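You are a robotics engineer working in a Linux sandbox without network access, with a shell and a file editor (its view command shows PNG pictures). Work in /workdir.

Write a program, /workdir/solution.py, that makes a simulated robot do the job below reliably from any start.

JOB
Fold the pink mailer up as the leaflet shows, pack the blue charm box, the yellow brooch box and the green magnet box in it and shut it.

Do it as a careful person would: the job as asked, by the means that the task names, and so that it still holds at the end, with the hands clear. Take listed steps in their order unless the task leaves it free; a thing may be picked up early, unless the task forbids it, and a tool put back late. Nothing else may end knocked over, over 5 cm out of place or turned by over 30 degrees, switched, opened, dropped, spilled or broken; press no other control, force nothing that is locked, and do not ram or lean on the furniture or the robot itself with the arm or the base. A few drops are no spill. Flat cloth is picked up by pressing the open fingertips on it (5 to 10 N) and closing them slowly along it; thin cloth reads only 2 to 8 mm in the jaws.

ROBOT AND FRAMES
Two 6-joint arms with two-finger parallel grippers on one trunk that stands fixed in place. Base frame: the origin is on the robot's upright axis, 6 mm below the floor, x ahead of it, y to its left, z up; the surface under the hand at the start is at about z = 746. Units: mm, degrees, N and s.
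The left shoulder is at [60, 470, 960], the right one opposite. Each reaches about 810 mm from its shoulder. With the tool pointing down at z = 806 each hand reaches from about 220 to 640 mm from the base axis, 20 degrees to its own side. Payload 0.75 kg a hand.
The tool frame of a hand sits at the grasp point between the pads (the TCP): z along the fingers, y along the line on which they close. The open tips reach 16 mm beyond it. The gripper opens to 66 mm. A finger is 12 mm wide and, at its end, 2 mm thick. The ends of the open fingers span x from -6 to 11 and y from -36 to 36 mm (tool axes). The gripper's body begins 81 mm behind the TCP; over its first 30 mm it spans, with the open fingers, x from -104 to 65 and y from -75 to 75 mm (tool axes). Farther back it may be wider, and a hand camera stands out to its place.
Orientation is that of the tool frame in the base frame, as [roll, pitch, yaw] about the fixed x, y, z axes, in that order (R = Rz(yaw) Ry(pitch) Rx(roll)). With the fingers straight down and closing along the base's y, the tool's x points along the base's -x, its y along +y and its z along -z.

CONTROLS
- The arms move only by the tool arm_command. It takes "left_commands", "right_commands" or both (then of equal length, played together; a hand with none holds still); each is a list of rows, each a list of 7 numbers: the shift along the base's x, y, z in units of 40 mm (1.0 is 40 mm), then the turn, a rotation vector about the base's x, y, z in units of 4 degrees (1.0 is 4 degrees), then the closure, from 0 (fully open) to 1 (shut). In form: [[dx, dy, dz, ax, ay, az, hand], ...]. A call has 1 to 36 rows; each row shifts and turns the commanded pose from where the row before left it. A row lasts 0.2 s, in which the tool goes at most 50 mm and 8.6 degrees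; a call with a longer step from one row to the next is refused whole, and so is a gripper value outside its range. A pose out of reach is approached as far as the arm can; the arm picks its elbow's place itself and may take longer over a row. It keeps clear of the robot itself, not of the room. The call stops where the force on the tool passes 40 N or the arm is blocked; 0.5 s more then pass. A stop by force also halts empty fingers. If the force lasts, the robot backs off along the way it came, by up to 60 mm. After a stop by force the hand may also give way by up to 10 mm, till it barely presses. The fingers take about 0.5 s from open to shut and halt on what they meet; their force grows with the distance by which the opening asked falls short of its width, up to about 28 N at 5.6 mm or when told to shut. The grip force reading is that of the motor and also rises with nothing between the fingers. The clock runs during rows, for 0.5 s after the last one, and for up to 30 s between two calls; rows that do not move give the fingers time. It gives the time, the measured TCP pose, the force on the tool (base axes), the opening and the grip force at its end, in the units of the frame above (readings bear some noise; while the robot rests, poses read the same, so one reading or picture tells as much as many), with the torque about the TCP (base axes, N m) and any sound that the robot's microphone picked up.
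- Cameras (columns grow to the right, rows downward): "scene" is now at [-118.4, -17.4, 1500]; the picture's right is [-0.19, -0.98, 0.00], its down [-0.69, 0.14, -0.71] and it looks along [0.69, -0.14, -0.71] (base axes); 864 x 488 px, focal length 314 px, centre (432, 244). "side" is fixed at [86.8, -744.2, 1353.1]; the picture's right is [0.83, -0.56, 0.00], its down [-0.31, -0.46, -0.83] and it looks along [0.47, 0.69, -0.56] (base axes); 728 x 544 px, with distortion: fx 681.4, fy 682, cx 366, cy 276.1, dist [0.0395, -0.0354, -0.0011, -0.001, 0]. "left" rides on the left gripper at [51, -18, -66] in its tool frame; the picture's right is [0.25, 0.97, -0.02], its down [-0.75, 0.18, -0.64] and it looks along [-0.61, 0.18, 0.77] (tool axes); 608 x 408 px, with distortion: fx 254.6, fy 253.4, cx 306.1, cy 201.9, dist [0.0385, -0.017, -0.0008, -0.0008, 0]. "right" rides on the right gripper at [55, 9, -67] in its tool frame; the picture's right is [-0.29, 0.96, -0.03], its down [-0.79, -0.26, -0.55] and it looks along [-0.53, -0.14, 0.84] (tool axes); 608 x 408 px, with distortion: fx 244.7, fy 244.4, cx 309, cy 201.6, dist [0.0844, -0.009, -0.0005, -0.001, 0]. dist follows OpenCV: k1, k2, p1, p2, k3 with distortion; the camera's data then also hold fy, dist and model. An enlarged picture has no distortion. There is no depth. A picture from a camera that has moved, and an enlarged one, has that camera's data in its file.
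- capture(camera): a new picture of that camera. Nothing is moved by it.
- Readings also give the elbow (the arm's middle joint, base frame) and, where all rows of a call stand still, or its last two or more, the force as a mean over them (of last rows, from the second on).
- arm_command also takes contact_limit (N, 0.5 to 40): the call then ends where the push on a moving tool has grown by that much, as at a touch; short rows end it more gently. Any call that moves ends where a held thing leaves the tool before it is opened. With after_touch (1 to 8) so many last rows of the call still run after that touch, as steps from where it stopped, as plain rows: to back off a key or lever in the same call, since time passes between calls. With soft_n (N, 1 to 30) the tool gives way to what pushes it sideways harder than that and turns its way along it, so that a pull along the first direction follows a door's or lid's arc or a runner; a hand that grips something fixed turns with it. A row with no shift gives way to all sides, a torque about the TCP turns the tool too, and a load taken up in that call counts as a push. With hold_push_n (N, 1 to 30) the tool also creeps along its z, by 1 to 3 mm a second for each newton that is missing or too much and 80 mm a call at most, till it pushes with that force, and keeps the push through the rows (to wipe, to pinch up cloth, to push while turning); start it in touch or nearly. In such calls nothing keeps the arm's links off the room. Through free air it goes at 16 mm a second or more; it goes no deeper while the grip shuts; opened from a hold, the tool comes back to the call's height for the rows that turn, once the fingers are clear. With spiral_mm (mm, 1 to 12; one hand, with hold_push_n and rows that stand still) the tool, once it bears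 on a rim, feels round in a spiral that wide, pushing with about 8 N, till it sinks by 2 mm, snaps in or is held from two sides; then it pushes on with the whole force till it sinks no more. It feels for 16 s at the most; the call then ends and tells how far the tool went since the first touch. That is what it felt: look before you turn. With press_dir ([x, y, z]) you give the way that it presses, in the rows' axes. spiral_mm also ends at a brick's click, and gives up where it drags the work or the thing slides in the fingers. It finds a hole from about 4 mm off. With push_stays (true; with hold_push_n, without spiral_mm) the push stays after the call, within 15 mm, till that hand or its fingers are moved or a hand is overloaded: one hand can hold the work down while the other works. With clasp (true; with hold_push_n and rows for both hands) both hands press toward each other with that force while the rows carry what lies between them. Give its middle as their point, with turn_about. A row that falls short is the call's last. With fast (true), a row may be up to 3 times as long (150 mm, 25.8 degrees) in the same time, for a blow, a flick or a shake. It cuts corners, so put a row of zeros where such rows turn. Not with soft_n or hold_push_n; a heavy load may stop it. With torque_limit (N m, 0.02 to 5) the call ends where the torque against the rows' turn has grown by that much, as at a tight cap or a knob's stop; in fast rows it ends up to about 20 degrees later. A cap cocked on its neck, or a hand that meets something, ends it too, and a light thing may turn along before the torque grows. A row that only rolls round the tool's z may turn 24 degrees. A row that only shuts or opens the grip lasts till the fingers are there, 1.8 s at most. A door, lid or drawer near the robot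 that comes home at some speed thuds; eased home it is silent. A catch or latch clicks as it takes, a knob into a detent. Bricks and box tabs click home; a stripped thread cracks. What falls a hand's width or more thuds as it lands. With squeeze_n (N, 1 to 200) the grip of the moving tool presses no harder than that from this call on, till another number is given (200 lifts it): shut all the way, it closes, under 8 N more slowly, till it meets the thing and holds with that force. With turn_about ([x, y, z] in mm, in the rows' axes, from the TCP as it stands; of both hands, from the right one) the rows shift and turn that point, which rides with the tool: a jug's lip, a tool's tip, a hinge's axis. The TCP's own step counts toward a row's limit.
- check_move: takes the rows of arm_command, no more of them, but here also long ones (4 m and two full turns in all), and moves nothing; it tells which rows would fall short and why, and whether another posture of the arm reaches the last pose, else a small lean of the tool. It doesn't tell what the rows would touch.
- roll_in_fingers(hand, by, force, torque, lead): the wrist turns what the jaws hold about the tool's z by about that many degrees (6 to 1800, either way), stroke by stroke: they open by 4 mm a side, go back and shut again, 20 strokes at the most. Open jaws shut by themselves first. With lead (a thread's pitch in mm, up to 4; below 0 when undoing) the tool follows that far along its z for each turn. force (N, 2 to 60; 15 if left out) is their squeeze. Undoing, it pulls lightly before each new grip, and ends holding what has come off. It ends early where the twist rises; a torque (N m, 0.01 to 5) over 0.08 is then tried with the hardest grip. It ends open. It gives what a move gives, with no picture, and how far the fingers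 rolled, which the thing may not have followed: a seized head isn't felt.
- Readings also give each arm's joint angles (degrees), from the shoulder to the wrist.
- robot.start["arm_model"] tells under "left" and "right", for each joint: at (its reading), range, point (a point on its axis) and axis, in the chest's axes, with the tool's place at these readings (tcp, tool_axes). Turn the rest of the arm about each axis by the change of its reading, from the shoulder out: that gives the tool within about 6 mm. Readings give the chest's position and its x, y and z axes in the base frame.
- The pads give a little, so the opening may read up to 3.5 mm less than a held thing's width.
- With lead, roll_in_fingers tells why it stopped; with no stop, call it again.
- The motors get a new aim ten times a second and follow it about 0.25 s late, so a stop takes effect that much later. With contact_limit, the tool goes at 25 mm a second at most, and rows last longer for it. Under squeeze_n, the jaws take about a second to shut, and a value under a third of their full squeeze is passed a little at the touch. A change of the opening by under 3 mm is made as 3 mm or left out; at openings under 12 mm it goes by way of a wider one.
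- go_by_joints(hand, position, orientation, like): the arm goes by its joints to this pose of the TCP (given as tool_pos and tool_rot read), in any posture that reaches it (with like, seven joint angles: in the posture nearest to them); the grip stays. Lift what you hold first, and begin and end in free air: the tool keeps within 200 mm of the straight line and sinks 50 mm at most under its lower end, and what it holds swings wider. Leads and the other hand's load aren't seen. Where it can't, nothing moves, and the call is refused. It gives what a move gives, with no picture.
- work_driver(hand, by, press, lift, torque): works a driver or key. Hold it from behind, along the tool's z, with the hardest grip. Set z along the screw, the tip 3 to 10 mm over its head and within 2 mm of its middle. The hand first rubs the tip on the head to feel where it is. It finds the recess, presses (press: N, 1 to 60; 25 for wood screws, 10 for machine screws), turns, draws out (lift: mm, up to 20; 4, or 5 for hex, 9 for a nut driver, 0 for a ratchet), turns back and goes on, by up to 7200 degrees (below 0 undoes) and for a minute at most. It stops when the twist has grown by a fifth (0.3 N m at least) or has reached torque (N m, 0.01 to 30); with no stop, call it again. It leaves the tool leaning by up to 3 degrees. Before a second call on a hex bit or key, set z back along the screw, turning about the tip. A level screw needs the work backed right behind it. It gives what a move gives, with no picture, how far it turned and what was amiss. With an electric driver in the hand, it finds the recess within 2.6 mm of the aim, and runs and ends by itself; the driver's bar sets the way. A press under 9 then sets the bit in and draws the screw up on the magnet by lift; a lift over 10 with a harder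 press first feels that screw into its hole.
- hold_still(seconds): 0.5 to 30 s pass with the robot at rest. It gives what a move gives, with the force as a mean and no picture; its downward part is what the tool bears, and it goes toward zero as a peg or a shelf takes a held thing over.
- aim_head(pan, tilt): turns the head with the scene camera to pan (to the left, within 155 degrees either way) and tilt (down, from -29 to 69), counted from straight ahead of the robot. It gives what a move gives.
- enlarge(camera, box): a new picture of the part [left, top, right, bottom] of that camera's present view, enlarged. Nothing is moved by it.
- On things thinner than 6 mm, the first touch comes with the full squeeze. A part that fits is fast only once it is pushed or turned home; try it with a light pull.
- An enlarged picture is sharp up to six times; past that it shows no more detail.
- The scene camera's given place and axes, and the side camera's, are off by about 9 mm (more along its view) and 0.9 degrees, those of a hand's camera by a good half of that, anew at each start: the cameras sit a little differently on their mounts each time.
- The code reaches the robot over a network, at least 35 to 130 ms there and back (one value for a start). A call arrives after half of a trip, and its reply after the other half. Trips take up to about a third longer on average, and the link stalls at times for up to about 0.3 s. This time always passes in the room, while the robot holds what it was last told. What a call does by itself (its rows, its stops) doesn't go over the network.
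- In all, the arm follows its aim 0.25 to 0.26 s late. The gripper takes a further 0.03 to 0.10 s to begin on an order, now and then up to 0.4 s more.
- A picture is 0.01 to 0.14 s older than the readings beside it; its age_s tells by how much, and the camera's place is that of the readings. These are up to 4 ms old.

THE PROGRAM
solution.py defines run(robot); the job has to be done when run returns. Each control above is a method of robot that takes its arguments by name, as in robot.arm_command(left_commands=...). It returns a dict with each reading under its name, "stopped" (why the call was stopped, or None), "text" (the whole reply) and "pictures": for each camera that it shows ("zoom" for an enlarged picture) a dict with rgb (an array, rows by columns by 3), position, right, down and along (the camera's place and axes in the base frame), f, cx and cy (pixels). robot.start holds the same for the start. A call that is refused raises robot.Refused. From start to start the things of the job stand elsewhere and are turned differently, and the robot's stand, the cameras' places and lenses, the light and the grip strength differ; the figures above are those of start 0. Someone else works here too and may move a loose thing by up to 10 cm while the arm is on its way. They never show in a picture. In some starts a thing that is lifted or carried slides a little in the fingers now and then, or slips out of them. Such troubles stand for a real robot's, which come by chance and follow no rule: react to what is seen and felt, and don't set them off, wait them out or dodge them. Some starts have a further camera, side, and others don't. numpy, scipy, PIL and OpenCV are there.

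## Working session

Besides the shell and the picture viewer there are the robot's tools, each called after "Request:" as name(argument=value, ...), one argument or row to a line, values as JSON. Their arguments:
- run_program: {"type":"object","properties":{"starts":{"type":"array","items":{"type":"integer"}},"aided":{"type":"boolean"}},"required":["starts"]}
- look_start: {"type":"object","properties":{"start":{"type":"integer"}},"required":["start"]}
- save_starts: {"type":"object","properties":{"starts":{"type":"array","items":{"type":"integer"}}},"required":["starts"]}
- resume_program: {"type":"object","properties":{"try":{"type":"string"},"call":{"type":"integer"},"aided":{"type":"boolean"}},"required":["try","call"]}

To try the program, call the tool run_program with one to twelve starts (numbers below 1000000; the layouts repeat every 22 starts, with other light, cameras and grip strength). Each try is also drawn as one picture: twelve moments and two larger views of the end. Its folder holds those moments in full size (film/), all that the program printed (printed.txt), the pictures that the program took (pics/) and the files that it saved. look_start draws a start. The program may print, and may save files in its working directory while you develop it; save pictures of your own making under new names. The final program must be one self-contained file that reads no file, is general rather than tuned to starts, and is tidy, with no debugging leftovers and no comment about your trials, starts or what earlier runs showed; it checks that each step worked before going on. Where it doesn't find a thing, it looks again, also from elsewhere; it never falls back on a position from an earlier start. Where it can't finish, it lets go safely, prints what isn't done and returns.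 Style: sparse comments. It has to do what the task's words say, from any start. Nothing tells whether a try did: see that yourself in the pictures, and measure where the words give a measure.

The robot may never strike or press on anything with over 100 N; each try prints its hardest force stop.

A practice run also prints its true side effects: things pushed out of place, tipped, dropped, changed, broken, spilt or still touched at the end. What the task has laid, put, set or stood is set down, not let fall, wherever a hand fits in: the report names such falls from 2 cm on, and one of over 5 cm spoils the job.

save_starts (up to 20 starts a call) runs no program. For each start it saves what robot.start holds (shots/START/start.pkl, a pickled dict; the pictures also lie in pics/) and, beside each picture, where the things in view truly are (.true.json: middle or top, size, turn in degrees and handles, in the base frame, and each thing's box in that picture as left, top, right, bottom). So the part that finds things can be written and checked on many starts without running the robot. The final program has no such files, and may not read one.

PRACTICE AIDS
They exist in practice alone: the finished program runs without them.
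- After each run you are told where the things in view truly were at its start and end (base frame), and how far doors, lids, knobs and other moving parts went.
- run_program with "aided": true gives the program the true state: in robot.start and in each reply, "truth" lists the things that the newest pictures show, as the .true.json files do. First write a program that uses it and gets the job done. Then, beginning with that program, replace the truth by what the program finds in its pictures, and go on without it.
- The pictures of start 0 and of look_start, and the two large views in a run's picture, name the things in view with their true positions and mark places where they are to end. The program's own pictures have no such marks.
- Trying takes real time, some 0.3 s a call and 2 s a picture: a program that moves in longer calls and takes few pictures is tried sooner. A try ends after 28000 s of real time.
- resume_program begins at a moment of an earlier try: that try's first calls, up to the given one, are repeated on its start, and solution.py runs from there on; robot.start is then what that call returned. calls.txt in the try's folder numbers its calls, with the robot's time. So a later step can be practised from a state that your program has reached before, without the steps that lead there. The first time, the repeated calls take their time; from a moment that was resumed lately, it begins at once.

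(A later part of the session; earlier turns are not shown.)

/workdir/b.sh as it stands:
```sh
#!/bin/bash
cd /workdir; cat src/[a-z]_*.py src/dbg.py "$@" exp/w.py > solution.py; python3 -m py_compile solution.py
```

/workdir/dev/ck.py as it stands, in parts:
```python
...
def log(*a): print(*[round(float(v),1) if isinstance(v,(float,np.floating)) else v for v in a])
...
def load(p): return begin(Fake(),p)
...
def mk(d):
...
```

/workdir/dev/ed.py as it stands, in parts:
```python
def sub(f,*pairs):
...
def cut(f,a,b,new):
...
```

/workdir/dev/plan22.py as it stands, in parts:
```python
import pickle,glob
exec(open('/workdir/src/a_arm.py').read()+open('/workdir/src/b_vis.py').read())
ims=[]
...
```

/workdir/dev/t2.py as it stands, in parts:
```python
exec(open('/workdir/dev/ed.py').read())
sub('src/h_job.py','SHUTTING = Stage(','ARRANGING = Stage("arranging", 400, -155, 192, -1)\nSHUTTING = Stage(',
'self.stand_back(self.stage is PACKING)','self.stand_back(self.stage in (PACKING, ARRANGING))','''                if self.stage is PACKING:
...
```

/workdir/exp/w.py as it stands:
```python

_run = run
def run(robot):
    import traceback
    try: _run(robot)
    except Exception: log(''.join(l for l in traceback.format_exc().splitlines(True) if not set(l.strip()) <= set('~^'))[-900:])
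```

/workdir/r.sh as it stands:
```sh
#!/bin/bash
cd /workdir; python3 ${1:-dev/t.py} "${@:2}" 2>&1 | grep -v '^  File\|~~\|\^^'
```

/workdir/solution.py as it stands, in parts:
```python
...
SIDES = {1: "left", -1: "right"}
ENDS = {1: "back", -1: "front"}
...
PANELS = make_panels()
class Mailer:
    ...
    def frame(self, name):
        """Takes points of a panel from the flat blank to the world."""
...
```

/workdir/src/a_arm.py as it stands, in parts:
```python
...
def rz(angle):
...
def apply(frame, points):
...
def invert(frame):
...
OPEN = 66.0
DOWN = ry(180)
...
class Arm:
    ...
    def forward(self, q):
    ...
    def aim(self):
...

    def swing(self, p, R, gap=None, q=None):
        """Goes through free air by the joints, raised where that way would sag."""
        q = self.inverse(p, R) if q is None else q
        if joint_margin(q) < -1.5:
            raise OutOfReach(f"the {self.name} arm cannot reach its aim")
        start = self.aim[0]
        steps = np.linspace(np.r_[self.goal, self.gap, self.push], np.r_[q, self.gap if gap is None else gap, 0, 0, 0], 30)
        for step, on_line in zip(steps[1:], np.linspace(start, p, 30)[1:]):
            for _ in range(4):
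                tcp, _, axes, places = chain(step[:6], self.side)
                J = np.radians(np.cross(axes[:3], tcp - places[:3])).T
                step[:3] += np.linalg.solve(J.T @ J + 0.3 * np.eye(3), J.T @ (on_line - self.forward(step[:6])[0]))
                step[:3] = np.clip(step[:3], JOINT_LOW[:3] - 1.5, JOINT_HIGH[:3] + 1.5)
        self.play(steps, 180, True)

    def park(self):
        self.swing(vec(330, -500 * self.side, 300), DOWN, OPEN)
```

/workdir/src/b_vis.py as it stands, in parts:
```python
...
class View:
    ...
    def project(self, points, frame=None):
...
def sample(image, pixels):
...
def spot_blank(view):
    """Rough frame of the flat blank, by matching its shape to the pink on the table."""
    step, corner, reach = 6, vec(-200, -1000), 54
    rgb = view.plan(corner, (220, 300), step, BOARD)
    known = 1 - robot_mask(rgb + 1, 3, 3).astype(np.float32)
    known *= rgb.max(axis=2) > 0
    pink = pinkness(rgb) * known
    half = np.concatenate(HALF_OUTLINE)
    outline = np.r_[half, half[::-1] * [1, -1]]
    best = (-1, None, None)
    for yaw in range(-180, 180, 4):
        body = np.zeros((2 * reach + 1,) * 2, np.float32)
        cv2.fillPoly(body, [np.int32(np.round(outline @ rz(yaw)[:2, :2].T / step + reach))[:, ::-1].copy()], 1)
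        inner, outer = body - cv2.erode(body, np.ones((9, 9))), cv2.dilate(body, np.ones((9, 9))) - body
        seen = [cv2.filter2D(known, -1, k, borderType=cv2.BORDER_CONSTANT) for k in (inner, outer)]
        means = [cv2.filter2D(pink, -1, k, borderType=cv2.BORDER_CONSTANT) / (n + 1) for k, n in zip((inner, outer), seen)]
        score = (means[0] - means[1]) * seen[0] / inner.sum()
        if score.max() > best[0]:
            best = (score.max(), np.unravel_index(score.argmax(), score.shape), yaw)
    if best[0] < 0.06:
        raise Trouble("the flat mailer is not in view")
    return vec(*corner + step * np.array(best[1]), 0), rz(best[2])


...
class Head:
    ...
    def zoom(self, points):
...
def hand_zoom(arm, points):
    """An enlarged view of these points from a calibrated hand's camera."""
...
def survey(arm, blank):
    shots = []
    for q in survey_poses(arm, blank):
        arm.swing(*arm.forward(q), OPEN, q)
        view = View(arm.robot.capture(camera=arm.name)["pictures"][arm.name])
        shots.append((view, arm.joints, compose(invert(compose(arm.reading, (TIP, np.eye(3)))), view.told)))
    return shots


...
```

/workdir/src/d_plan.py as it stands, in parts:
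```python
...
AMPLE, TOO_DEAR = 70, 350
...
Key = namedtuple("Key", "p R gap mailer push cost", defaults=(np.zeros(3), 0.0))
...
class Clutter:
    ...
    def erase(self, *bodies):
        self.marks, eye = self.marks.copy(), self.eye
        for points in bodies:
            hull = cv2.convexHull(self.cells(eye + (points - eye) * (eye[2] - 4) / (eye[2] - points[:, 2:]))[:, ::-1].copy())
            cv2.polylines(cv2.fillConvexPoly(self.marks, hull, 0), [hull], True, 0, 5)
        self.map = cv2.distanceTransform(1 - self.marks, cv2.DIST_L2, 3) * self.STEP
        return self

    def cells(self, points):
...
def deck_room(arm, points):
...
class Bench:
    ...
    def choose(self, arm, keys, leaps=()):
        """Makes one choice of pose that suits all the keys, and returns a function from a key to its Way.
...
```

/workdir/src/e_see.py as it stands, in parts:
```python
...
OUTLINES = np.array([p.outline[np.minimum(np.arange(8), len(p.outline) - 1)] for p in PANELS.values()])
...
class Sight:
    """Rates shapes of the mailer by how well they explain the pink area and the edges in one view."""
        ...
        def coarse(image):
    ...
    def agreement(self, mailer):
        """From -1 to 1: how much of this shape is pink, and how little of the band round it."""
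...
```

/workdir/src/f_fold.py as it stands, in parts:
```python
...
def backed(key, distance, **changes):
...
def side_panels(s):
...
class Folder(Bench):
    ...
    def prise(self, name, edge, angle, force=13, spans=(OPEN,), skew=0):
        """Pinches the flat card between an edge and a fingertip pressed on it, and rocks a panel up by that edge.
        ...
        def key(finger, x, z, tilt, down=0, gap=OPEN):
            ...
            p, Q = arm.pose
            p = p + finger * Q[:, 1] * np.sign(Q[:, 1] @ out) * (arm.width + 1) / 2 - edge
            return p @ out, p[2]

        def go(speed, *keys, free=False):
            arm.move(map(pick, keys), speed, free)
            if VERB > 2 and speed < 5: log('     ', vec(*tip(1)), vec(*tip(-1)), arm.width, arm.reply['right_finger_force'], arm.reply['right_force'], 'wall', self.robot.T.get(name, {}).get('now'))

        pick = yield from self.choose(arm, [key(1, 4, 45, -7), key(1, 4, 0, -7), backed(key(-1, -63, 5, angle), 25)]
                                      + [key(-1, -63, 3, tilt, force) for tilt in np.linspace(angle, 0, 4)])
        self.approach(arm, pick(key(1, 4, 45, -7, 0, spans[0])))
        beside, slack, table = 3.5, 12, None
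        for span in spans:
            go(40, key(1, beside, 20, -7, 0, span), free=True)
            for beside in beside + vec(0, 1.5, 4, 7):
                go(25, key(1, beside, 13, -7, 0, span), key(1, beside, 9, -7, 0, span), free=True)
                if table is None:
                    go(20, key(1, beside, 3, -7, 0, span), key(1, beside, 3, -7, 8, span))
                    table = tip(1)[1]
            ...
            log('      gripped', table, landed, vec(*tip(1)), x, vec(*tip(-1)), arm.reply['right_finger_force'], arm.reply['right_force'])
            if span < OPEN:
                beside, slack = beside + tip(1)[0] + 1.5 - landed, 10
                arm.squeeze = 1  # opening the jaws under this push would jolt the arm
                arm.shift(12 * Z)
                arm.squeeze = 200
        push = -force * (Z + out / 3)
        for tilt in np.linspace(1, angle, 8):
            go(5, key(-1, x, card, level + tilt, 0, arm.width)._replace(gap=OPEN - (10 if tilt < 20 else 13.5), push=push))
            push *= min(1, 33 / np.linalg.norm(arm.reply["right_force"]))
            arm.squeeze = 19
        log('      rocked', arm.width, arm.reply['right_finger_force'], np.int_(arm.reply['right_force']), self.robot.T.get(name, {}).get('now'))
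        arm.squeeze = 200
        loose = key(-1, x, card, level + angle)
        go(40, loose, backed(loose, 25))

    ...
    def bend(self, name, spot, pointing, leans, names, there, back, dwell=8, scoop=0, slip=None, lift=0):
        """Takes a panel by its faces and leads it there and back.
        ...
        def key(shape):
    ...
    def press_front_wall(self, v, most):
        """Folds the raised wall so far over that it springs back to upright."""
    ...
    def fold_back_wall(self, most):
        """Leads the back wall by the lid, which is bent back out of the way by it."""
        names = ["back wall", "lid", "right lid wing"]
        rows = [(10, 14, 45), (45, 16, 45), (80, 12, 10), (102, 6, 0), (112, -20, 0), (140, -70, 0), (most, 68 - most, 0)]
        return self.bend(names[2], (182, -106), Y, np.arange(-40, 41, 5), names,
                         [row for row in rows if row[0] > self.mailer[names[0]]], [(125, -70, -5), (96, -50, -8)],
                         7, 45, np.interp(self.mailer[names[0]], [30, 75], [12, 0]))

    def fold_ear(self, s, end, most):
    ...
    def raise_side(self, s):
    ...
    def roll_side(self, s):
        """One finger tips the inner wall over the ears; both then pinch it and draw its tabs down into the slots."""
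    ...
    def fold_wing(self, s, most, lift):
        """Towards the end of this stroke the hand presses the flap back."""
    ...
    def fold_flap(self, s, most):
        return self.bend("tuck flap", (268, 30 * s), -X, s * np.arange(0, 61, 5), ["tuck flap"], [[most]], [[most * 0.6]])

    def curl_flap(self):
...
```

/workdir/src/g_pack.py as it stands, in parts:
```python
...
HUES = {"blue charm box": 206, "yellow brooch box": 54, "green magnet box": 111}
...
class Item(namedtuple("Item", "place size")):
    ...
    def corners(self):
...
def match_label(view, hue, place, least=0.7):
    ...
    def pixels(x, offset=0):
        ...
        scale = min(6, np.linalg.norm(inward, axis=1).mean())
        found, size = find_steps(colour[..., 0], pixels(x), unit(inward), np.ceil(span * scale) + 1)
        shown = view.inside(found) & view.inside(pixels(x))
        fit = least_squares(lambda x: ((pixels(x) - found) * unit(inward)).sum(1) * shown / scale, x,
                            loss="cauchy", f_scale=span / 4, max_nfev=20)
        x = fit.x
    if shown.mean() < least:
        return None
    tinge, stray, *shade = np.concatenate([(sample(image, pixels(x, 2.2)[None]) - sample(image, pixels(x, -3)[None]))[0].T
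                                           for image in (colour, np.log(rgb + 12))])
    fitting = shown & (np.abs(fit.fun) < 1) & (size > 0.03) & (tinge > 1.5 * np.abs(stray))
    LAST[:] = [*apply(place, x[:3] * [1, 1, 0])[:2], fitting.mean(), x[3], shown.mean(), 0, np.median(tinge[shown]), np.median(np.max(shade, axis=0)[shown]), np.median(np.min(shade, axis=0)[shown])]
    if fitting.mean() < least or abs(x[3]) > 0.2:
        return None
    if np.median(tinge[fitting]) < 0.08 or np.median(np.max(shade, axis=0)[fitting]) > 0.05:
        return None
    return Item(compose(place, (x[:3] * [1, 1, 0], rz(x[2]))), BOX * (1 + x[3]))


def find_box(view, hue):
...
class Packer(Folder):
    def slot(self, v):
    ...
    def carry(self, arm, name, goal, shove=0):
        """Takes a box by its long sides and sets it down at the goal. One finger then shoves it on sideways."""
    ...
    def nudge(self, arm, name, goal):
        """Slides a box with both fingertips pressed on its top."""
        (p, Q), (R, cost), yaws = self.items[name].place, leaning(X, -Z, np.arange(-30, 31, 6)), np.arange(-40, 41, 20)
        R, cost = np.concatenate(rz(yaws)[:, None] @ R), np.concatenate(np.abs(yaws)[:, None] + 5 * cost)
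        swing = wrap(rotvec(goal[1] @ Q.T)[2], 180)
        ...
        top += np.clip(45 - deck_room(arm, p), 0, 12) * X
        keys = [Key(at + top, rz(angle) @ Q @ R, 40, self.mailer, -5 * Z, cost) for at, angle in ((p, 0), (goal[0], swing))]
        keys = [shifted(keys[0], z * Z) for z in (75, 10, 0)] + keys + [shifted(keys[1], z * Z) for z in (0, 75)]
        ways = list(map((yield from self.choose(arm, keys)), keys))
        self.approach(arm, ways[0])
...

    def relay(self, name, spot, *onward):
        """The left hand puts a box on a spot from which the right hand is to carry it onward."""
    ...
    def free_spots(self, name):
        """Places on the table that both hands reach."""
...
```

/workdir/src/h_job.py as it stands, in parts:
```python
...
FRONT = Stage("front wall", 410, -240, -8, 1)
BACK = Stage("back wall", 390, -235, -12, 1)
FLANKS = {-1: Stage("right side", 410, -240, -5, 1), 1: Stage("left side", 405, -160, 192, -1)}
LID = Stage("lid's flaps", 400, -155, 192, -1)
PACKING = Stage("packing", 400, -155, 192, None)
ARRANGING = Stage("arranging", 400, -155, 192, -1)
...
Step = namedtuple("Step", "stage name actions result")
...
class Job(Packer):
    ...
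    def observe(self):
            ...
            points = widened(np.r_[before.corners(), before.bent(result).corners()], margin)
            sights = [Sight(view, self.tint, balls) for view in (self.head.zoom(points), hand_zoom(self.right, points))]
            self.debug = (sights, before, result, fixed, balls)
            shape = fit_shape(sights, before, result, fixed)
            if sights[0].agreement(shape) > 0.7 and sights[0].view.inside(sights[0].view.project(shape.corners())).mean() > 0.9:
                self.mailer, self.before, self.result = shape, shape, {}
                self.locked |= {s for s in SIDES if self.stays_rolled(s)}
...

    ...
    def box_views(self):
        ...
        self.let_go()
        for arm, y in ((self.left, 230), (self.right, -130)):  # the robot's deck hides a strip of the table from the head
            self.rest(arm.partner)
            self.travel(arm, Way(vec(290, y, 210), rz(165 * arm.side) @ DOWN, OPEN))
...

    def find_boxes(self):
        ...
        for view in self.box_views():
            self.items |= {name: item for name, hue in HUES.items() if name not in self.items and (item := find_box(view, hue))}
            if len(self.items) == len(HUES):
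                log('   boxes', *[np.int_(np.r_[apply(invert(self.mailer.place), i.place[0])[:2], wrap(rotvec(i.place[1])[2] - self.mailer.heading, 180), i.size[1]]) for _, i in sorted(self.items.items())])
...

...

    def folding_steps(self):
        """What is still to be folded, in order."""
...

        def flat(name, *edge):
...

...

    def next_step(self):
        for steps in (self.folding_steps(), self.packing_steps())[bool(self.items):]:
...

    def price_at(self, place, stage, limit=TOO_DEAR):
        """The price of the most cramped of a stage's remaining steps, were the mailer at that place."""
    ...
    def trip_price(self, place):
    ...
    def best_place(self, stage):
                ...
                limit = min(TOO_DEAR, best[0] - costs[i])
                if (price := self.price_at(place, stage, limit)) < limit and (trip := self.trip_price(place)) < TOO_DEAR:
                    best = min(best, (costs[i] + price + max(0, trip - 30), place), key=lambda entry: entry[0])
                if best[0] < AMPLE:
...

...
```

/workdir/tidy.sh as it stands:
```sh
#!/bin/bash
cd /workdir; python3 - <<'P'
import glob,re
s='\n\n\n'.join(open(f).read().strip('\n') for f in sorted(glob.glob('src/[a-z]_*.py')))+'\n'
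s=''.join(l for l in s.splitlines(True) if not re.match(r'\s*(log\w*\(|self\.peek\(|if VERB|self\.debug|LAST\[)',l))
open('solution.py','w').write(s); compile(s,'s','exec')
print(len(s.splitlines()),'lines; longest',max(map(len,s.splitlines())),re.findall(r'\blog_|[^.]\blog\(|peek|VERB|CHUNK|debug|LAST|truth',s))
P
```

```bash
cd /workdir && cat src/e_see.py; sed -n 1,95p src/c_box.py
```

```text
# ---------------------------------------------------------------- seeing the mailer's shape

def rim_samples():
    """Short pieces of the panels' cut edges and creases: panel, middle, span and whether it is a crease."""
    rows = []
    for i, (name, panel) in enumerate(PANELS.items()):
        for a, b in zip(panel.outline, np.roll(panel.outline, -1, axis=0)):
            n = int(np.linalg.norm(b - a) / 7) + 1
            for p in a + (b - a) * (np.arange(n)[:, None] + 0.5) / n:
                if not any(o.parent == name and (p - o.origin) @ o.out > -1.5 for o in PANELS.values()):
                    rows.append((i, p, (b - a) / n, abs((p - panel.origin) @ panel.out) < 0.1))
    return map(np.array, zip(*rows))


RIM_PANEL, RIM_MIDDLE, RIM_SPAN, RIM_CREASE = rim_samples()
OUTLINES = np.array([p.outline[np.minimum(np.arange(8), len(p.outline) - 1)] for p in PANELS.values()])
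CHAINS = [("back wall", "lid"), ("lid", "tuck flap")] + [
    (f"{side} {a}", f"{side} inner wall") for side in SIDES.values() for a in ("outer wall", "wall top")]


class Sight:
    """Rates shapes of the mailer by how well they explain the pink area and the edges in one view."""

    def __init__(self, view, tint, balls):
        self.view = view
        pink = np.clip((blur(pinkness(view.rgb), 1) - np.mean(tint)) * 3 / (tint[1] - tint[0]), -1, 1)
        hidden = cv2.morphologyEx(robot_mask(view.rgb, 5, 1) & (pink < 0), cv2.MORPH_OPEN, np.ones((7, 7)))
        for centre, radius in balls:
            if (depth := (centre - view.frame[0]) @ view.frame[1][:, 2]) > 2 * radius + 20:
                cv2.circle(hidden, np.int32(view.project(centre)).tolist(), int(radius * view.focal[0] / depth) + 2, 1, -1)
        known = 1 - np.float32(cv2.dilate(hidden, np.ones((9, 9))))
        self.pink = np.float32(pink * known)
        gy, gx = np.gradient(np.log(blur(view.rgb, 0.7) + 20), axis=(0, 1))
        tensor = np.dstack([(a * b).sum(2) * known for a, b in ((gy, gy), (gx, -2 * gy), (gx, gx))])
        tensor /= 12 * np.median(blur(tensor[..., 0] + tensor[..., 2], 2)[known > 0])
        self.edges, self.fine_edges = (np.dstack([blur(tensor, sigma) * sigma / 1.5, known]) for sigma in (3.5, 1.5))

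    def silhouette(self, polygons):
        mask = np.zeros(self.pink.shape, np.uint8)
        for polygon in np.int32(polygons * 16):
            cv2.fillConvexPoly(mask, polygon, 1, cv2.LINE_8, 4)
        return mask

    def merit(self, mailer):
        p, R = map(np.array, zip(*map(mailer.frame, PANELS)))
        eye = self.view.frame[0]
        polygons = self.view.project(p[:, None] + OUTLINES @ np.swapaxes(R, 1, 2))
        points, spans = (np.einsum("nij,nj->ni", R[RIM_PANEL], v) for v in (RIM_MIDDLE, RIM_SPAN))
        points += p[RIM_PANEL]
        pixels = self.view.project(points)
        steps = self.view.project(points + spans) - pixels
        facing = (unit(eye - p) * R[..., 2]).sum(1)
        normals = R[..., 2] * np.sign(facing)[:, None]
        sides = unit(np.roll(polygons, -1, axis=1) - polygons)[..., ::-1] * [1, -1] * np.sign(facing)[:, None, None]
        i, k = np.nonzero((points @ normals.T - (p * normals).sum(1) < -2)
                          & ((pixels[:, None] > polygons.min(1) - 4) & (pixels[:, None] < polygons.max(1) + 4)).all(2))
        depth = np.einsum("nej,nej->ne", pixels[i, None] - polygons[k], sides[k]).min(1)
        far = (np.cross(spans, R[RIM_PANEL, :, 2]) * (eye - points)).sum(1) < 0
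        seen = np.where(far, np.clip(np.abs(facing) * 16 - 0.5, 0, 1)[RIM_PANEL], 1.0) * self.view.inside(pixels)
        np.minimum.at(seen, i, np.clip(-depth / 3 - 0.7, 0, 1))
        (x, y), found = unit(steps).T, sample(self.edges, pixels[None])[0].T
        energy = np.sqrt(np.abs(found[0] * x * x + found[1] * x * y + found[2] * y * y))
        worth = np.where(RIM_CREASE, 0.5, 1) * (np.log1p(energy) - np.where(RIM_CREASE, 0.3, 0.5))
        mask = self.silhouette(polygons)
        area = cv2.mean(self.pink, mask)[0] * cv2.countNonZero(mask)
        return area / 12 + (worth * seen * found[3]) @ np.linalg.norm(steps, axis=1)

    def locate(self, mailer):
        """The mailer moved to where its silhouette fits best."""
        def coarse(image):
            return cv2.resize(np.float32(image), None, fx=0.25, fy=0.25, interpolation=cv2.INTER_AREA)

        options, pink = [mailer], np.pad(coarse(self.pink), 45)
        for swing in range(-30, 31, 5):
            m = mailer.shifted(0, 0, swing)
            for _ in range(2):
                polygons = np.array([self.view.project(apply(m.frame(n), o)) for n, o in zip(PANELS, OUTLINES)])
                peak = cv2.minMaxLoc(cv2.matchTemplate(pink, coarse(self.silhouette(polygons)), cv2.TM_CCORR))[3]
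                middle = m.corners().mean(0)
                J = self.view.project(middle + np.eye(3)[:2]) - self.view.project(middle)
                m = m.shifted(*np.linalg.solve(J.T, 4 * (vec(*peak) - 45)), 0)
            options.append(m)
        return max(options, key=self.merit)

    def align(self, mailer, step):
        """Takes out the small error of a hand camera's aim."""
        best = self.merit(mailer)
        for change in np.r_[np.eye(2), -np.eye(2)].repeat(2, axis=0) * step:
            self.view.centre += change
            if (merit := self.merit(mailer)) > best:
                best = merit
            else:
                self.view.centre -= change

    def agreement(self, mailer):
        """From -1 to 1: how much of this shape is pink, and how little of the band round it."""
        mask = self.silhouette(np.array([self.view.project(apply(mailer.frame(n), o)) for n, o in zip(PANELS, OUTLINES)]))
        kernel = np.ones((25, 25))
        band = 2.0 * mask - cv2.erode(mask, kernel) - cv2.dilate(mask, kernel)
        return (band * self.pink).sum() / (np.abs(band * self.pink).sum() + 1)


def fit_shape(sights, before, result, fixed=()):
    """The shape that is seen, given the shape before a step and the angles that this step was to give."""
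    expected = {name: angle for name, angle in (before.angles | result).items() if name not in fixed}
    chains = [names for names in CHAINS if set(names) <= set(expected)]

    def merit(m):
        off = [(abs(m[name] - angle), name in result) for name, angle in expected.items()]
        doubt = sum(4 * np.log1p(d / 10) if free else 14 * np.log1p(d / 3) for d, free in off)
        return sum(sight.merit(m) for sight in sights) - doubt

    def along(m, names, changes):
        return max((m.bent({n: m[n] + s * d for n, s in zip(names, (1, -1))}) for d in changes), key=merit)

    def polish(m, step):
        best = sights[0].merit(m)
        for change in np.r_[np.eye(3), -np.eye(3)] * [step, step, step / 2]:
            while (trial := sights[0].merit(m.shifted(*change))) > best:
                m, best = m.shifted(*change), trial
        for sight in sights[1:]:
            sight.align(m, min(step, 1))
        return m

    fits = []
    for m in [before.bent(result)] + [before] * bool(result):
        m = polish(sights[0].locate(m), 3)
        for name in expected:
            low = 0 if "wall" in name else -65
            m = along(m, [name], [0, *np.arange(low, 121, 5 if name in result else 8) - m[name]])
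        for names in chains + [[name] for name in result if name in expected]:
            m = along(m, names, range(-24, 25, 4))
        fits.append(polish(m, 1.5))
    for sight in sights:
        sight.edges = sight.fine_edges
    m = max(fits, key=merit)
    for step in (3, 2, 1, 0.7):
        m = polish(m, step / 2)
        for names in [[name] for name in expected] + chains:
            m = along(m, names, [0, -step, step, expected[names[0]] - m[names[0]]])
    return m


# ---------------------------------------------------------------- the mailer

SIDES = {1: "left", -1: "right"}
ENDS = {1: "back", -1: "front"}


class Panel:
    """One panel of the blank. Its crease runs through origin, across the direction out."""

    def __init__(self, parent, origin, out, outline):
        self.parent, self.origin, self.out = parent, vec(*origin, 0), out
        self.axis = np.cross(out, Z)
        hull = cv2.convexHull(np.float32(outline))[:, 0].astype(float)
        self.outline = np.c_[hull, np.zeros(len(hull))]
        self.length = ((self.outline - self.origin) @ out).max()
        grid = np.mgrid[tuple(slice(a + 2, b, 5) for a, b in zip(hull.min(0), hull.max(0)))].reshape(2, -1).T
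        inner = [(u, v, 0) for u, v in grid if cv2.pointPolygonTest(np.float32(hull), (u, v), False) > 0]
        rim = [np.linspace(a, b, int(np.linalg.norm(b - a) / 4) + 2)
               for a, b in zip(self.outline, np.roll(self.outline, 1, axis=0))]
        self.cloud = np.concatenate([inner] + rim)


def make_panels():
    """The flat blank: x runs from the middle of its bottom towards the lid, y to the left."""
    def across(*half):
        return [(u, s * v) for u, v in half for s in SIDES]

    panels = {"bottom": Panel(None, (0, 0), X, across((-56.5, 93.3), (56.5, 93.3))),
              "front wall": Panel("bottom", (-56.5, 0), -X, across((-56.5, 90.5), (-119.5, 90.5))),
              "back wall": Panel("bottom", (56.5, 0), X, across((56.5, 90.5), (119.5, 90.5))),
              "lid": Panel("back wall", (119.5, 0), X, across((119.5, 83), (229.3, 83))),
              "tuck flap": Panel("lid", (229.3, 0), X, across((229.3, 77.5), (269, 77.5), (281, 72.5), (286, 60)))}
    ear = [(60, 89.8), (117.4, 89.8), (115.5, 118), (101.6, 142.6), (64, 142.6)]
    wing = [(123.5, 82), (128, 101.8), (140.6, 116.4), (155.2, 127.8), (168.8, 136.2), (203.8, 136.2), (222.6, 82)]
    for s, side in SIDES.items():
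        for name, parent, outline in (
                ("front ear", "front wall", [(-u, v) for u, v in ear]),
                ("back ear", "back wall", ear),
                ("outer wall", "bottom", [(-58, 93.3), (58, 93.3), (58, 156.3), (-58, 156.3)]),
                ("wall top", side + " outer wall", [(-58, 156.3), (58, 156.3), (54, 163.2), (-54, 163.2)]),
                ("inner wall", side + " wall top", [(-53.9, 163.2), (53.9, 163.2), (50.9, 224.3), (-50.9, 224.3)]),
                ("lid wing", "lid", wing)):
            panels[f"{side} {name}"] = Panel(parent, (0, s * outline[0][1]), s * Y, [(u, s * v) for u, v in outline])
    return panels


PANELS = make_panels()


class Mailer:
    """The mailer's place on the table and the angles of its creases."""

    def __init__(self, place, angles=None):
        self.place = place
        self.angles = {name: 0.0 for name in list(PANELS)[1:]} | (angles or {})
        self.frames = {"bottom": compose(place, (Z * BOARD / 2, np.eye(3)))}

    def __getitem__(self, name):
        return self.angles[name]

    def bent(self, angles):
        return Mailer(self.place, self.angles | angles)

    def moved(self, place):
        return Mailer(place, self.angles)

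    def shifted(self, x, y, swing):
        return self.moved((self.place[0] + (x, y, 0), rz(self.heading + swing)))

    def frame(self, name):
        """Takes points of a panel from the flat blank to the world."""
        if name not in self.frames:
            panel = PANELS[name]
            R = about(panel.axis, self[name])
            self.frames[name] = compose(self.frame(panel.parent), (panel.origin - R @ panel.origin, R))
        return self.frames[name]

    def at(self, name, *point):
        return apply(self.frame(name), point)

    def normal(self, name):
        """The way that a panel's inner face looks."""
        return self.frame(name)[1][:, 2]

    def cloud(self, names=PANELS):
        return np.concatenate([apply(self.frame(name), PANELS[name].cloud) for name in names])

    def corners(self):
        return np.concatenate([apply(self.frame(name), panel.outline) for name, panel in PANELS.items()])

    @property
    def heading(self):
        return bearing(self.place[1][1, 0], self.place[1][0, 0])
```

```bash
cd /workdir && cp -r src /tmp/src_before_tidy && cat > /tmp/e.py <<'EOF'
import sys; sys.path.insert(0,'dev')
from ed import *
sub('src/a_arm.py', """        start = self.aim[0]
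        steps = np.linspace(np.r_[self.goal, self.gap, self.push], np.r_[q, self.gap if gap is None else gap, 0, 0, 0], 30)
""", """        start = self.aim[0]
        steps = np.linspace(np.r_[self.goal, self.gap, self.push], np.r_[q, OPEN, 0, 0, 0], 30)
""", "    def swing(self, p, R, gap=None, q=None):\n        \"\"\"Goes through free air by the joints, raised",
"    def swing(self, p, R, q=None):\n        \"\"\"Opens the hand and goes through free air by the joints, raised",
"300), DOWN, OPEN)", "300), DOWN)")
sub('src/b_vis.py', "arm.swing(*arm.forward(q), OPEN, q)", "arm.swing(*arm.forward(q), q)",
"""        seen = [cv2.filter2D(known, -1, k, borderType=cv2.BORDER_CONSTANT) for k in (inner, outer)]
        means = [cv2.filter2D(pink, -1, k, borderType=cv2.BORDER_CONSTANT) / (n + 1) for k, n in zip((inner, outer), seen)]
        score = (means[0] - means[1]) * seen[0] / inner.sum()
""", """        seen, sums = ([cv2.filter2D(image, -1, band, borderType=cv2.BORDER_CONSTANT) for band in (inner, outer)]
                      for image in (known, pink))
        score = (sums[0] / (seen[0] + 1) - sums[1] / (seen[1] + 1)) * seen[0] / inner.sum()
""")
sub('src/d_plan.py', """            hull = cv2.convexHull(self.cells(eye + (points - eye) * (eye[2] - 4) / (eye[2] - points[:, 2:]))[:, ::-1].copy())
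""", """            shadow = eye + (points - eye) * (eye[2] - 4) / (eye[2] - points[:, 2:])
            hull = cv2.convexHull(self.cells(shadow)[:, ::-1].copy())
""")
sub('src/e_see.py', """                cv2.circle(hidden, np.int32(view.project(centre)).tolist(), int(radius * view.focal[0] / depth) + 2, 1, -1)
""", """                size = int(radius * view.focal[0] / depth) + 2
                cv2.circle(hidden, np.int32(view.project(centre)).tolist(), size, 1, -1)
""", """    def silhouette(self, polygons):
""", """    def polygons(self, mailer):
        return np.array([self.view.project(apply(mailer.frame(n), o)) for n, o in zip(PANELS, OUTLINES)])

    def silhouette(self, polygons):
""", """                polygons = np.array([self.view.project(apply(m.frame(n), o)) for n, o in zip(PANELS, OUTLINES)])
                peak = cv2.minMaxLoc(cv2.matchTemplate(pink, coarse(self.silhouette(polygons)), cv2.TM_CCORR))[3]
""", """                template = coarse(self.silhouette(self.polygons(m)))
                peak = cv2.minMaxLoc(cv2.matchTemplate(pink, template, cv2.TM_CCORR))[3]
""", "self.silhouette(np.array([self.view.project(apply(mailer.frame(n), o)) for n, o in zip(PANELS, OUTLINES)]))", "self.silhouette(self.polygons(mailer))")
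sub('src/f_fold.py', """        pick = yield from self.choose(arm, [key(1, 4, 45, -7), key(1, 4, 0, -7), backed(key(-1, -63, 5, angle), 25)]
                                      + [key(-1, -63, 3, tilt, force) for tilt in np.linspace(angle, 0, 4)])
""", """        pick = yield from self.choose(arm, [key(1, 4, 45, -7), key(1, 4, 0, -7), backed(key(-1, -63, 5, angle), 25)]
                                      + [key(-1, -63, 3, tilt, force) for tilt in np.linspace(angle, 0, 4)])
""", """            go(5, key(-1, x, card, level + tilt, 0, arm.width)._replace(gap=OPEN - (10 if tilt < 20 else 13.5), push=push))
""", """            gap = OPEN - (10 if tilt < 20 else 13.5)
            go(5, key(-1, x, card, level + tilt, 0, arm.width)._replace(gap=gap, push=push))
""", """        rows = [(10, 14, 45), (45, 16, 45), (80, 12, 10), (102, 6, 0), (112, -20, 0), (140, -70, 0), (most, 68 - most, 0)]
""", """        rows = [(10, 14, 45), (45, 16, 45), (80, 12, 10), (102, 6, 0), (112, -20, 0), (140, -70, 0),
                (most, 68 - most, 0)]
""", """        return self.bend("tuck flap", (268, 30 * s), -X, s * np.arange(0, 61, 5), ["tuck flap"], [[most]], [[most * 0.6]])
""", """        name = "tuck flap"
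        return self.bend(name, (268, 30 * s), -X, s * np.arange(0, 61, 5), [name], [[most]], [[most * 0.6]])
""")
sub('src/g_pack.py', """    tinge, stray, *shade = np.concatenate([(sample(image, pixels(x, 2.2)[None]) - sample(image, pixels(x, -3)[None]))[0].T
                                           for image in (colour, np.log(rgb + 12))])
""", """    border, label = pixels(x, 2.2)[None], pixels(x, -3)[None]
    tinge, stray, *shade = np.concatenate([(sample(image, border) - sample(image, label))[0].T
                                           for image in (colour, np.log(rgb + 12))])
""", """        keys = [Key(at + top, rz(angle) @ Q @ R, 40, self.mailer, -5 * Z, cost) for at, angle in ((p, 0), (goal[0], swing))]
""", """        keys = [Key(at + top, rz(angle) @ Q @ R, 40, self.mailer, -5 * Z, cost)
                for at, angle in ((p, 0), (goal[0], swing))]
""")
sub('src/h_job.py', """            sights = [Sight(view, self.tint, balls) for view in (self.head.zoom(points), hand_zoom(self.right, points))]
""", """            views = self.head.zoom(points), hand_zoom(self.right, points)
            sights = [Sight(view, self.tint, balls) for view in views]
""", """            if sights[0].agreement(shape) > 0.7 and sights[0].view.inside(sights[0].view.project(shape.corners())).mean() > 0.9:
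""", """            if sights[0].agreement(shape) > 0.7 and views[0].inside(views[0].project(shape.corners())).mean() > 0.9:
""", """        for arm, y in ((self.left, 230), (self.right, -130)):  # the robot's deck hides a strip of the table from the head
""", """        for arm, y in ((self.left, 230), (self.right, -130)):  # the robot's deck hides this strip from the head
""", """            self.items |= {name: item for name, hue in HUES.items() if name not in self.items and (item := find_box(view, hue))}
""", """            for name, hue in HUES.items():
                if name not in self.items and (item := find_box(view, hue)):
                    self.items[name] = item
""", """                if (price := self.price_at(place, stage, limit)) < limit and (trip := self.trip_price(place)) < TOO_DEAR:
""", """                price = self.price_at(place, stage, limit)
                if price < limit and (trip := self.trip_price(place)) < TOO_DEAR:
""")
cut('src/h_job.py', "    def folding_steps(self):", "    def next_step(self):", '''    def flat(self, panel, *edge):
        return self.mailer.at(panel, *edge, 0)[2] < 9

    def further(self, step, angle):
        """A crease that has sprung back too far is folded further the next time."""
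        return angle + 4 * min(2, self.tries[step])

    def due(self, step, panel, low, high):
        slack = 4 * (self.tries[step] > 0 and step != self.last)
        return not low - slack <= self.mailer[panel] <= high + slack

    def wall_steps(self):
        spots = (-30, 30, 60)
        sides_begun = any(self.mailer[f"right {end} ear"] > 30 for end in ENDS.values())
        if self.flat("front wall", -119.5, 0):
            force = max(14, 18 - 2 * self.setbacks[step := "prise the front wall"])
            actions = [self.prise("front wall", (-117.5, 101 * s), 40, force, (48, OPEN), 8 * s) for s in (-1, 1)]
            yield Step(FRONT, step, actions, {"front wall": 16})
        if self.mailer["front wall"] < 55:
            yield Step(FRONT, "raise the front wall", map(self.raise_front_wall, spots), {"front wall": 70})
        if self.due(step := "crease the front wall", "front wall", 85, 180) and not sides_begun:
            yield Step(FRONT, step, [self.press_front_wall(v, self.further(step, 149)) for v in spots],
                       {"front wall": 91, "left front ear": -22, "right front ear": -22})
        if self.flat("right lid wing", 182, -136.2):
            yield Step(BACK, "prise the lid", [self.prise("right lid wing", (182, -136.2), 36)], {"right lid wing": 15})
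        if self.due(step := "fold the back wall", "back wall", 85, 180) and not sides_begun:
            yield Step(BACK, step, [self.fold_back_wall(min(164, self.further(step, 161)))],
                       {"back wall": 91, "lid": -42, "right lid wing": 5, "left back ear": -28, "right back ear": -28})

    def side_steps(self, s):
        m, stage = self.mailer, FLANKS[s]
        outer, top, inner = names = side_panels(s)
        if m[outer] < 33 and self.flat(inner, 0, 224.3 * s):
            yield Step(stage, f"prise the {inner}", [self.prise(inner, (0, 224.3 * s), 40)], {inner: 16})
        for end in ENDS:
            ear = f"{SIDES[s]} {ENDS[end]} ear"
            if self.due(step := f"fold the {ear}", ear, 84, 97) and m[top] + m[inner] < 70:
                angles = [77] if m[ear] > 90 else [a for a in (self.further(step, 152), 80, 60, 40) if a > m[ear] + 40]
                yield Step(stage, step, [self.fold_ear(s, end, angle) for angle in angles], {ear: 90})
        if m[outer] < 33:
            yield Step(stage, f"raise the {outer}", [self.raise_side(s)], dict(zip(names, (47, 0, 22))))
        yield Step(stage, f"roll the {inner} in", [self.roll_side(s)], dict(zip(names, (90, 80, 100))))

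    def lid_steps(self):
        for s, side in SIDES.items():
            wing = f"{side} lid wing"
            if self.due(step := f"fold the {wing}", wing, 82, 97):
                most = 79 if self.mailer[wing] > 90 else self.further(step, 152)
                actions = [self.fold_wing(s, most, lift) for lift in (0, 8, 14)]
                yield Step(LID, step, actions, {wing: 90, "tuck flap": -12})
        if self.mailer["tuck flap"] < 45:
            actions = [self.fold_flap(s, angle) for angle in (120, 105) for s in SIDES]
            yield Step(LID, "fold the tuck flap", actions, {"tuck flap": 70})

    def folding_steps(self):
        """What is still to be folded, in order."""
        yield from self.wall_steps()
        for s in FLANKS:
            if s not in self.locked:
                yield from self.side_steps(s)
        yield from self.lid_steps()

    def packing_steps(self):
        """The outer two boxes go in first, far enough apart for the fingers that bring the third."""
        if self.packed:
            return
        if len(self.items) < len(HUES):
            yield Step(PACKING, "look for the boxes", [], {})
        local = {name: apply(invert(self.mailer.place), item.corners()) for name, item in self.items.items()}
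        inside = [name for name in local if (np.abs(local[name].mean(0)[:2]) < (50, 85)).all()]
        inside.sort(key=lambda name: local[name][:, 1].mean())
        width = np.median([item.size[1] for item in self.items.values()])
        pitch = width + (7 if len(inside) < 3 else 1)
        sides = [[], [np.sign(local[name][:, 1].mean()) for name in inside], [-1, 1], [-1, 0, 1]][len(inside)]
        for name, s in zip(inside, sides):
            u, v, _ = local[name].T
            astray = (s * v).min() < width / 2 + 2.5 if len(inside) < 3 else np.abs(v).max() > 79 or u.min() < -46
            if astray and self.tries[step := f"set the {name} right, with {len(inside)} packed"] < 2:
                yield Step(ARRANGING, step, [self.nudge(self.right, name, self.slot(s * pitch))], {})
        s = 1 if not inside else -sum(sides)
        yield from self.fetching_steps(set(local) - set(inside), self.slot(28 * s), s * (pitch - 28))
        self.packed = True

    def fetching_steps(self, names, goal, shove):
        """The right hand packs a box that it reaches well; else one is first brought into its reach."""
        places = {name: self.items[name].place for name in names}
        names = sorted(names, key=lambda name: np.linalg.norm(places[name][0] - self.right.shoulder))
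        for name in names:
            limit = TOO_DEAR if self.tries[f"hand the {name} over"] else 130
            if next(self.carry(self.right, name, goal, shove)).cost < limit:
                yield Step(PACKING, f"pack the {name}", [self.carry(self.right, name, goal, shove)], {})
        for name in sorted(names, key=lambda name: deck_room(self.right, places[name][0]) < 64):
            p, Q = places[name]
            room, step = deck_room(self.right, p), f"draw the {name} away from the robot"
            if room < 64 and self.tries[step] + self.setbacks[step] < 2:
                nudges = [self.nudge(arm, name, (p + (80 - room) * X, Q)) for arm in (self.right, self.left)]
                yield Step(PACKING, step, nudges, {})
            relays = (self.relay(name, spot, goal, shove) for spot in self.free_spots(name))
            yield Step(PACKING, f"hand the {name} over", relays, {})

''')
EOF
cat dev/ed.py; python3 /tmp/e.py; ./tidy.sh; grep -n "def next_step" solution.py; grep -n "swing(" solution.py
```

```text
def sub(f,*pairs):
    f='/workdir/'+f; s=open(f).read()
    for a,b in zip(pairs[::2],pairs[1::2]):
        assert s.count(a)==1,(f,a,s.count(a)); s=s.replace(a,b)
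    open(f,'w').write(s)
def cut(f,a,b,new):
    f='/workdir/'+f; s=open(f).read(); i=s.index(a); k=s.index(b,i) if b else len(s); open(f,'w').write(s[:i]+new+s[k:])
2085 lines; longest 120 []
1947:    def next_step(self):
311:    def swing(self, p, R, q=None):
327:        self.swing(vec(330, -500 * self.side, 300), DOWN)
603:        arm.swing(*arm.forward(q), q)
```

```bash
cd /workdir && cat > dev/t.py <<'EOF'
from sim import *
for run_ in ('098_start92','098_start100'):
    L=open(f'/workdir/runs/{run_}/log.txt').read().split('\n'); bad=n=0
    for a,b in zip(L,L[1:]):
        m=re.match(r'\s+(c\d+) ',a)
        if m and b.startswith('>'):
            s=load(run_+'/'+m[1]).next_step(); n+=1
            if s.name!=b[2:]: print(m[1],s.name,'|',b)
    print(n)
EOF
./r.sh; ./b.sh exp/h.py exp/e.py
```

```text
47
c686 set the blue charm box right, with 3 packed | > shut the lid
41
```

Request:
run_program(
  starts=[103,105,108,109,114,115,112,95,96,98,104,107],
)

```text
start 103: the program ran to its end; ended at 648 s after 284 calls; force stops 0; side effects: none; picture: runs/108_start103/film.png
truly, at the start (base frame, mm): pink mailer middle [469.0, -234.0, 747.0], turned -113.0 degrees; blue charm box middle [454.0, 153.0, 759.0], turned -159.0 degrees; pink mailer inside top [473.0, -235.0, 749.0], turned -113.0 degrees; yellow brooch box middle [463.0, 219.0, 759.0], turned -158.0 degrees; green magnet box middle [421.0, 80.0, 759.0], turned 20.0 degrees; white order tray middle [446.0, 155.0, 752.0], turned 173.0 degrees; pink mailer front wall middle [388.0, -200.0, 747.0], turned to 0.0 degrees (shut 90.0, open 0.0); pink mailer right front ear middle [345.0, -306.0, 747.0], turned to -0.0 degrees (shut 90.0, open 0.0); pink mailer left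 front ear middle [434.0, -94.0, 747.0], turned to -0.0 degrees (shut 90.0, open 0.0); pink mailer right outer wall middle [421.0, -349.0, 747.0], turned to -0.0 degrees (shut 90.0, open 0.0); pink mailer right wall top middle [407.0, -381.0, 747.0], turned to 0.0 degrees (shut 90.0, open 0.0); pink mailer right inner wall middle [394.0, -413.0, 747.0], turned to 0.0 degrees (shut 90.0, open 0.0); pink mailer left inner wall middle [545.0, -55.0, 747.0], turned to 0.0 degrees (shut 90.0, open 0.0); pink mailer back wall middle [550.0, -268.0, 747.0], turned to -0.0 degrees (shut 90.0, open 0.0); pink mailer left outer wall middle [518.0, -118.0, 747.0], turned to -0.0 degrees (shut 90.0, open 0.0); apple doll arm middle [613.0, 222.0, 767.0], turned -96.0 degrees
truly, at the end (base frame, mm): pink mailer middle [442.0, -230.0, 747.0], turned -106.0 degrees; blue charm box middle [454.0, 153.0, 759.0], turned -159.0 degrees; pink mailer inside top [446.0, -231.0, 749.0], turned -106.0 degrees; yellow brooch box middle [463.0, 219.0, 759.0], turned -158.0 degrees; green magnet box middle [421.0, 80.0, 759.0], turned 20.0 degrees; pink mailer right inner wall middle [387.0, -416.0, 748.0], turned to -0.2 degrees (shut 90.0, open 0.0); pink mailer right front ear middle [349.0, -322.0, 777.0], turned to -10.8 degrees (shut 90.0, open 0.0); pink mailer right wall top middle [397.0, -384.0, 748.0], turned to -0.1 degrees (shut 90.0, open 0.0); pink mailer right outer wall middle [407.0, -350.0, 747.0], turned to 0.1 degrees (shut 90.0, open 0.0); pink mailer right back ear middle [492.0, -365.0, 747.0], turned to 0.1 degrees (shut 90.0, open 0.0); pink mailer front wall middle [386.0, -214.0, 779.0], turned to 87.4 degrees (shut 90.0, open 0.0); pink mailer right lid wing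 middle [580.0, -381.0, 750.0], turned to 5.3 degrees (shut 90.0, open 0.0); teal t-shirt middle [587.0, -682.0, 768.0], its own corners (two of the hem, then the upper outer ends) [[535.0, -699.0, 749.0], [592.0, -676.0, 748.0], [613.0, -746.0, 747.0], [555.0, -563.0, 747.0]], the middle of its top edge [636.0, -651.0, 748.0], 22% lying open; pink mailer back wall middle [526.0, -255.0, 747.0], turned to -0.0 degrees (shut 90.0, open 0.0); pink doll bodice middle [634.0, 301.0, 771.0], turned -96.0 degrees; white order tray middle [446.0, 155.0, 752.0], turned 173.0 degrees
truly, parts that move: pink mailer front wall turns from 90 (shut) to 0 (open) degrees: 0 at the start, -0.1 to 147.1 on the way, 87.4 at the end; pink mailer right front ear turns from 90 (shut) to 0 (open) degrees: -0 at the start, -25.2 to -0 on the way, -10.8 at the end; pink mailer left front ear turns from 90 (shut) to 0 (open) degrees: -0 at the start, -25.2 to 2 on the way, -10.8 at the end; pink mailer right outer wall turns from 90 (shut) to 0 (open) degrees: -0 at the start, -0.1 to 0.8 on the way, 0.1 at the end; pink mailer right wall top turns from 90 (shut) to 0 (open) degrees: 0 at the start, -0.1 to 0.2 on the way, -0.1 at the end; pink mailer right inner wall turns from 90 (shut) to 0 (open) degrees: 0 at the start, -0.2 to 0 on the way, -0.2 at the end; pink mailer left inner wall turns from 90 (shut) to 0 (open) degrees: 0 at the start, 0 to 1.7 on the way, 0 at the end; pink mailer back wall turns from 90 (shut) to 0 (open) degrees: -0 at the start, -0.6 to 0.2 on the way, -0 at the end
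Setback: the fingers are not where the hand camera should see them
Setback: could not prise the lid
Not done: could not prise the lid. The mailer is not folded or packed or shut.

start 105: the program ran to its end; ended at 1398 s after 553 calls; force stops 0; side effects: none; picture: runs/108_start105/film.png
truly, at the start (base frame, mm): pink mailer middle [333.0, -138.0, 745.0], turned -79.0 degrees; blue charm box middle [324.0, 245.0, 757.0], turned -154.0 degrees; pink mailer inside top [337.0, -137.0, 746.0], turned -79.0 degrees; yellow brooch box middle [317.0, 311.0, 757.0], turned 34.0 degrees; green magnet box middle [346.0, 181.0, 757.0], turned -169.0 degrees; white order tray middle [324.0, 245.0, 750.0], turned -172.0 degrees; pink mailer back wall middle [419.0, -120.0, 745.0], turned to -0.0 degrees (shut 90.0, open 0.0); pink mailer left outer wall middle [308.0, -16.0, 745.0], turned to -0.0 degrees (shut 90.0, open 0.0); apple doll arm middle [456.0, 354.0, 765.0], turned -85.0 degrees; pink mailer left back ear middle [395.0, -8.0, 745.0], turned to 0.0 degrees (shut 90.0, open 0.0); pink mailer front wall middle [247.0, -155.0, 745.0], turned to 0.0 degrees (shut 90.0, open 0.0); pink mailer left wall top middle [301.0, 19.0, 745.0], turned to 0.0 degrees (shut 90.0, open 0.0); pink mailer left front ear middle [225.0, -43.0, 745.0], turned to -0.0 degrees (shut 90.0, open 0.0); red hat flower middle [540.0, 309.0, 761.0], turned -85.0 degrees; pink mailer left inner wall middle [294.0, 52.0, 745.0], turned to 0.0 degrees (shut 90.0, open 0.0); pink mailer lid middle [504.0, -103.0, 745.0], turned to -0.0 degrees (shut 90.0, open 0.0)
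truly, at the end (base frame, mm): pink mailer middle [408.0, -156.0, 745.0], turned 104.0 degrees; blue charm box middle [397.0, -106.0, 756.0], turned -167.0 degrees; pink mailer inside top [404.0, -157.0, 746.0], turned 104.0 degrees; yellow brooch box middle [406.0, -156.0, 756.0], turned 14.0 degrees; green magnet box middle [420.0, -209.0, 756.0], turned -166.0 degrees; pink doll bodice middle [463.0, 435.0, 768.0], turned -85.0 degrees; apple doll arm middle [456.0, 354.0, 765.0], turned -85.0 degrees; round doll plinth middle [499.0, 560.0, 803.0], turned -85.0 degrees; plain doll arm middle [521.0, 448.0, 762.0], turned -85.0 degrees; pink mailer left wall top middle [429.0, -244.0, 808.0], turned to 79.9 degrees (shut 90.0, open 0.0); pink mailer left back ear middle [399.0, -251.0, 774.0], turned to 89.5 degrees (shut 90.0, open 0.0); pink mailer left outer wall middle [430.0, -247.0, 776.0], turned to 89.6 degrees (shut 90.0, open 0.0); doll work board middle [534.0, 563.0, 753.0], turned -85.0 degrees; pink mailer left lid wing middle [426.0, -236.0, 782.0], turned to 89.1 degrees (shut 90.0, open 0.0); pink mailer left inner wall middle [429.0, -240.0, 778.0], turned to 99.3 degrees (shut 90.0, open 0.0); yellow doll collar middle [539.0, 375.0, 759.0], turned -85.0 degrees
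truly, parts that move: pink mailer back wall turns from 90 (shut) to 0 (open) degrees: -0 at the start, -0.4 to 92.3 on the way, 90.9 at the end; pink mailer left outer wall turns from 90 (shut) to 0 (open) degrees: -0 at the start, -9 to 90.4 on the way, 89.6 at the end; pink mailer left back ear turns from 90 (shut) to 0 (open) degrees: 0 at the start, -75.8 to 155 on the way, 89.5 at the end; pink mailer front wall turns from 90 (shut) to 0 (open) degrees: 0 at the start, -0.1 to 148.4 on the way, 89.5 at the end; pink mailer left wall top turns from 90 (shut) to 0 (open) degrees: 0 at the start, -0.4 to 98 on the way, 79.9 at the end; pink mailer left front ear turns from 90 (shut) to 0 (open) degrees: -0 at the start, -27.8 to 151.3 on the way, 89.5 at the end; pink mailer left inner wall turns from 90 (shut) to 0 (open) degrees: 0 at the start, 0 to 100.6 on the way, 99.3 at the end; pink mailer lid turns from 90 (shut) to 0 (open) degrees: -0 at the start, -80.2 to 91.5 on the way, 91.5 at the end
The mailer is folded, packed and shut.

start 108: the program ran to its end; ended at 1776 s after 700 calls; force stops 0; side effects: none; picture: runs/108_start108/film.png
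truly, at the start (base frame, mm): pink mailer middle [378.0, -159.0, 738.0], turned -94.0 degrees; blue charm box middle [413.0, 172.0, 749.0], turned 142.0 degrees; pink mailer inside top [382.0, -160.0, 740.0], turned -94.0 degrees; yellow brooch box middle [276.0, 110.0, 749.0], turned 105.0 degrees; green magnet box middle [336.0, 129.0, 749.0], turned 107.0 degrees; white order tray middle [340.0, 142.0, 742.0], turned -80.0 degrees; pink mailer left inner wall middle [391.0, 34.0, 738.0], turned to 0.0 degrees (shut 90.0, open 0.0); pink mailer left wall top middle [389.0, 0.0, 738.0], turned to 0.0 degrees (shut 90.0, open 0.0); pink mailer left front ear middle [299.0, -39.0, 738.0], turned to -0.0 degrees (shut 90.0, open 0.0); pink mailer left outer wall middle [386.0, -35.0, 738.0], turned to -0.0 degrees (shut 90.0, open 0.0); apple doll arm middle [416.0, 332.0, 758.0], turned -75.0 degrees; pink mailer left back ear middle [472.0, -51.0, 738.0], turned to 0.0 degrees (shut 90.0, open 0.0); pink mailer front wall middle [290.0, -153.0, 738.0], turned to 0.0 degrees (shut 90.0, open 0.0); red hat flower middle [507.0, 301.0, 755.0], turned -75.0 degrees; pink mailer right front ear middle [283.0, -268.0, 738.0], turned to -0.0 degrees (shut 90.0, open 0.0); pink mailer right outer wall middle [369.0, -284.0, 738.0], turned to -0.0 degrees (shut 90.0, open 0.0)
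truly, at the end (base frame, mm): pink mailer middle [423.0, -177.0, 738.0], turned 101.0 degrees; blue charm box middle [417.0, -178.0, 748.0], turned -170.0 degrees; pink mailer inside top [419.0, -177.0, 740.0], turned 101.0 degrees; yellow brooch box middle [429.0, -227.0, 748.0], turned -174.0 degrees; green magnet box middle [409.0, -129.0, 748.0], turned -165.0 degrees; pink doll bodice middle [408.0, 414.0, 762.0], turned -75.0 degrees; round doll plinth middle [422.0, 546.0, 797.0], turned -75.0 degrees; plain doll arm middle [464.0, 437.0, 755.0], turned -75.0 degrees; apple doll arm middle [416.0, 332.0, 758.0], turned -75.0 degrees; doll work board middle [457.0, 555.0, 747.0], turned -75.0 degrees; yellow doll collar middle [495.0, 367.0, 753.0], turned -75.0 degrees; pink mailer left wall top middle [440.0, -265.0, 802.0], turned to 80.3 degrees (shut 90.0, open 0.0); doll head middle [566.0, 444.0, 778.0], turned -75.0 degrees; pink mailer left back ear middle [410.0, -271.0, 768.0], turned to 89.5 degrees (shut 90.0, open 0.0); pink mailer left outer wall middle [441.0, -269.0, 770.0], turned to 89.6 degrees (shut 90.0, open 0.0); pink mailer left lid wing middle [438.0, -258.0, 776.0], turned to 89.1 degrees (shut 90.0, open 0.0)
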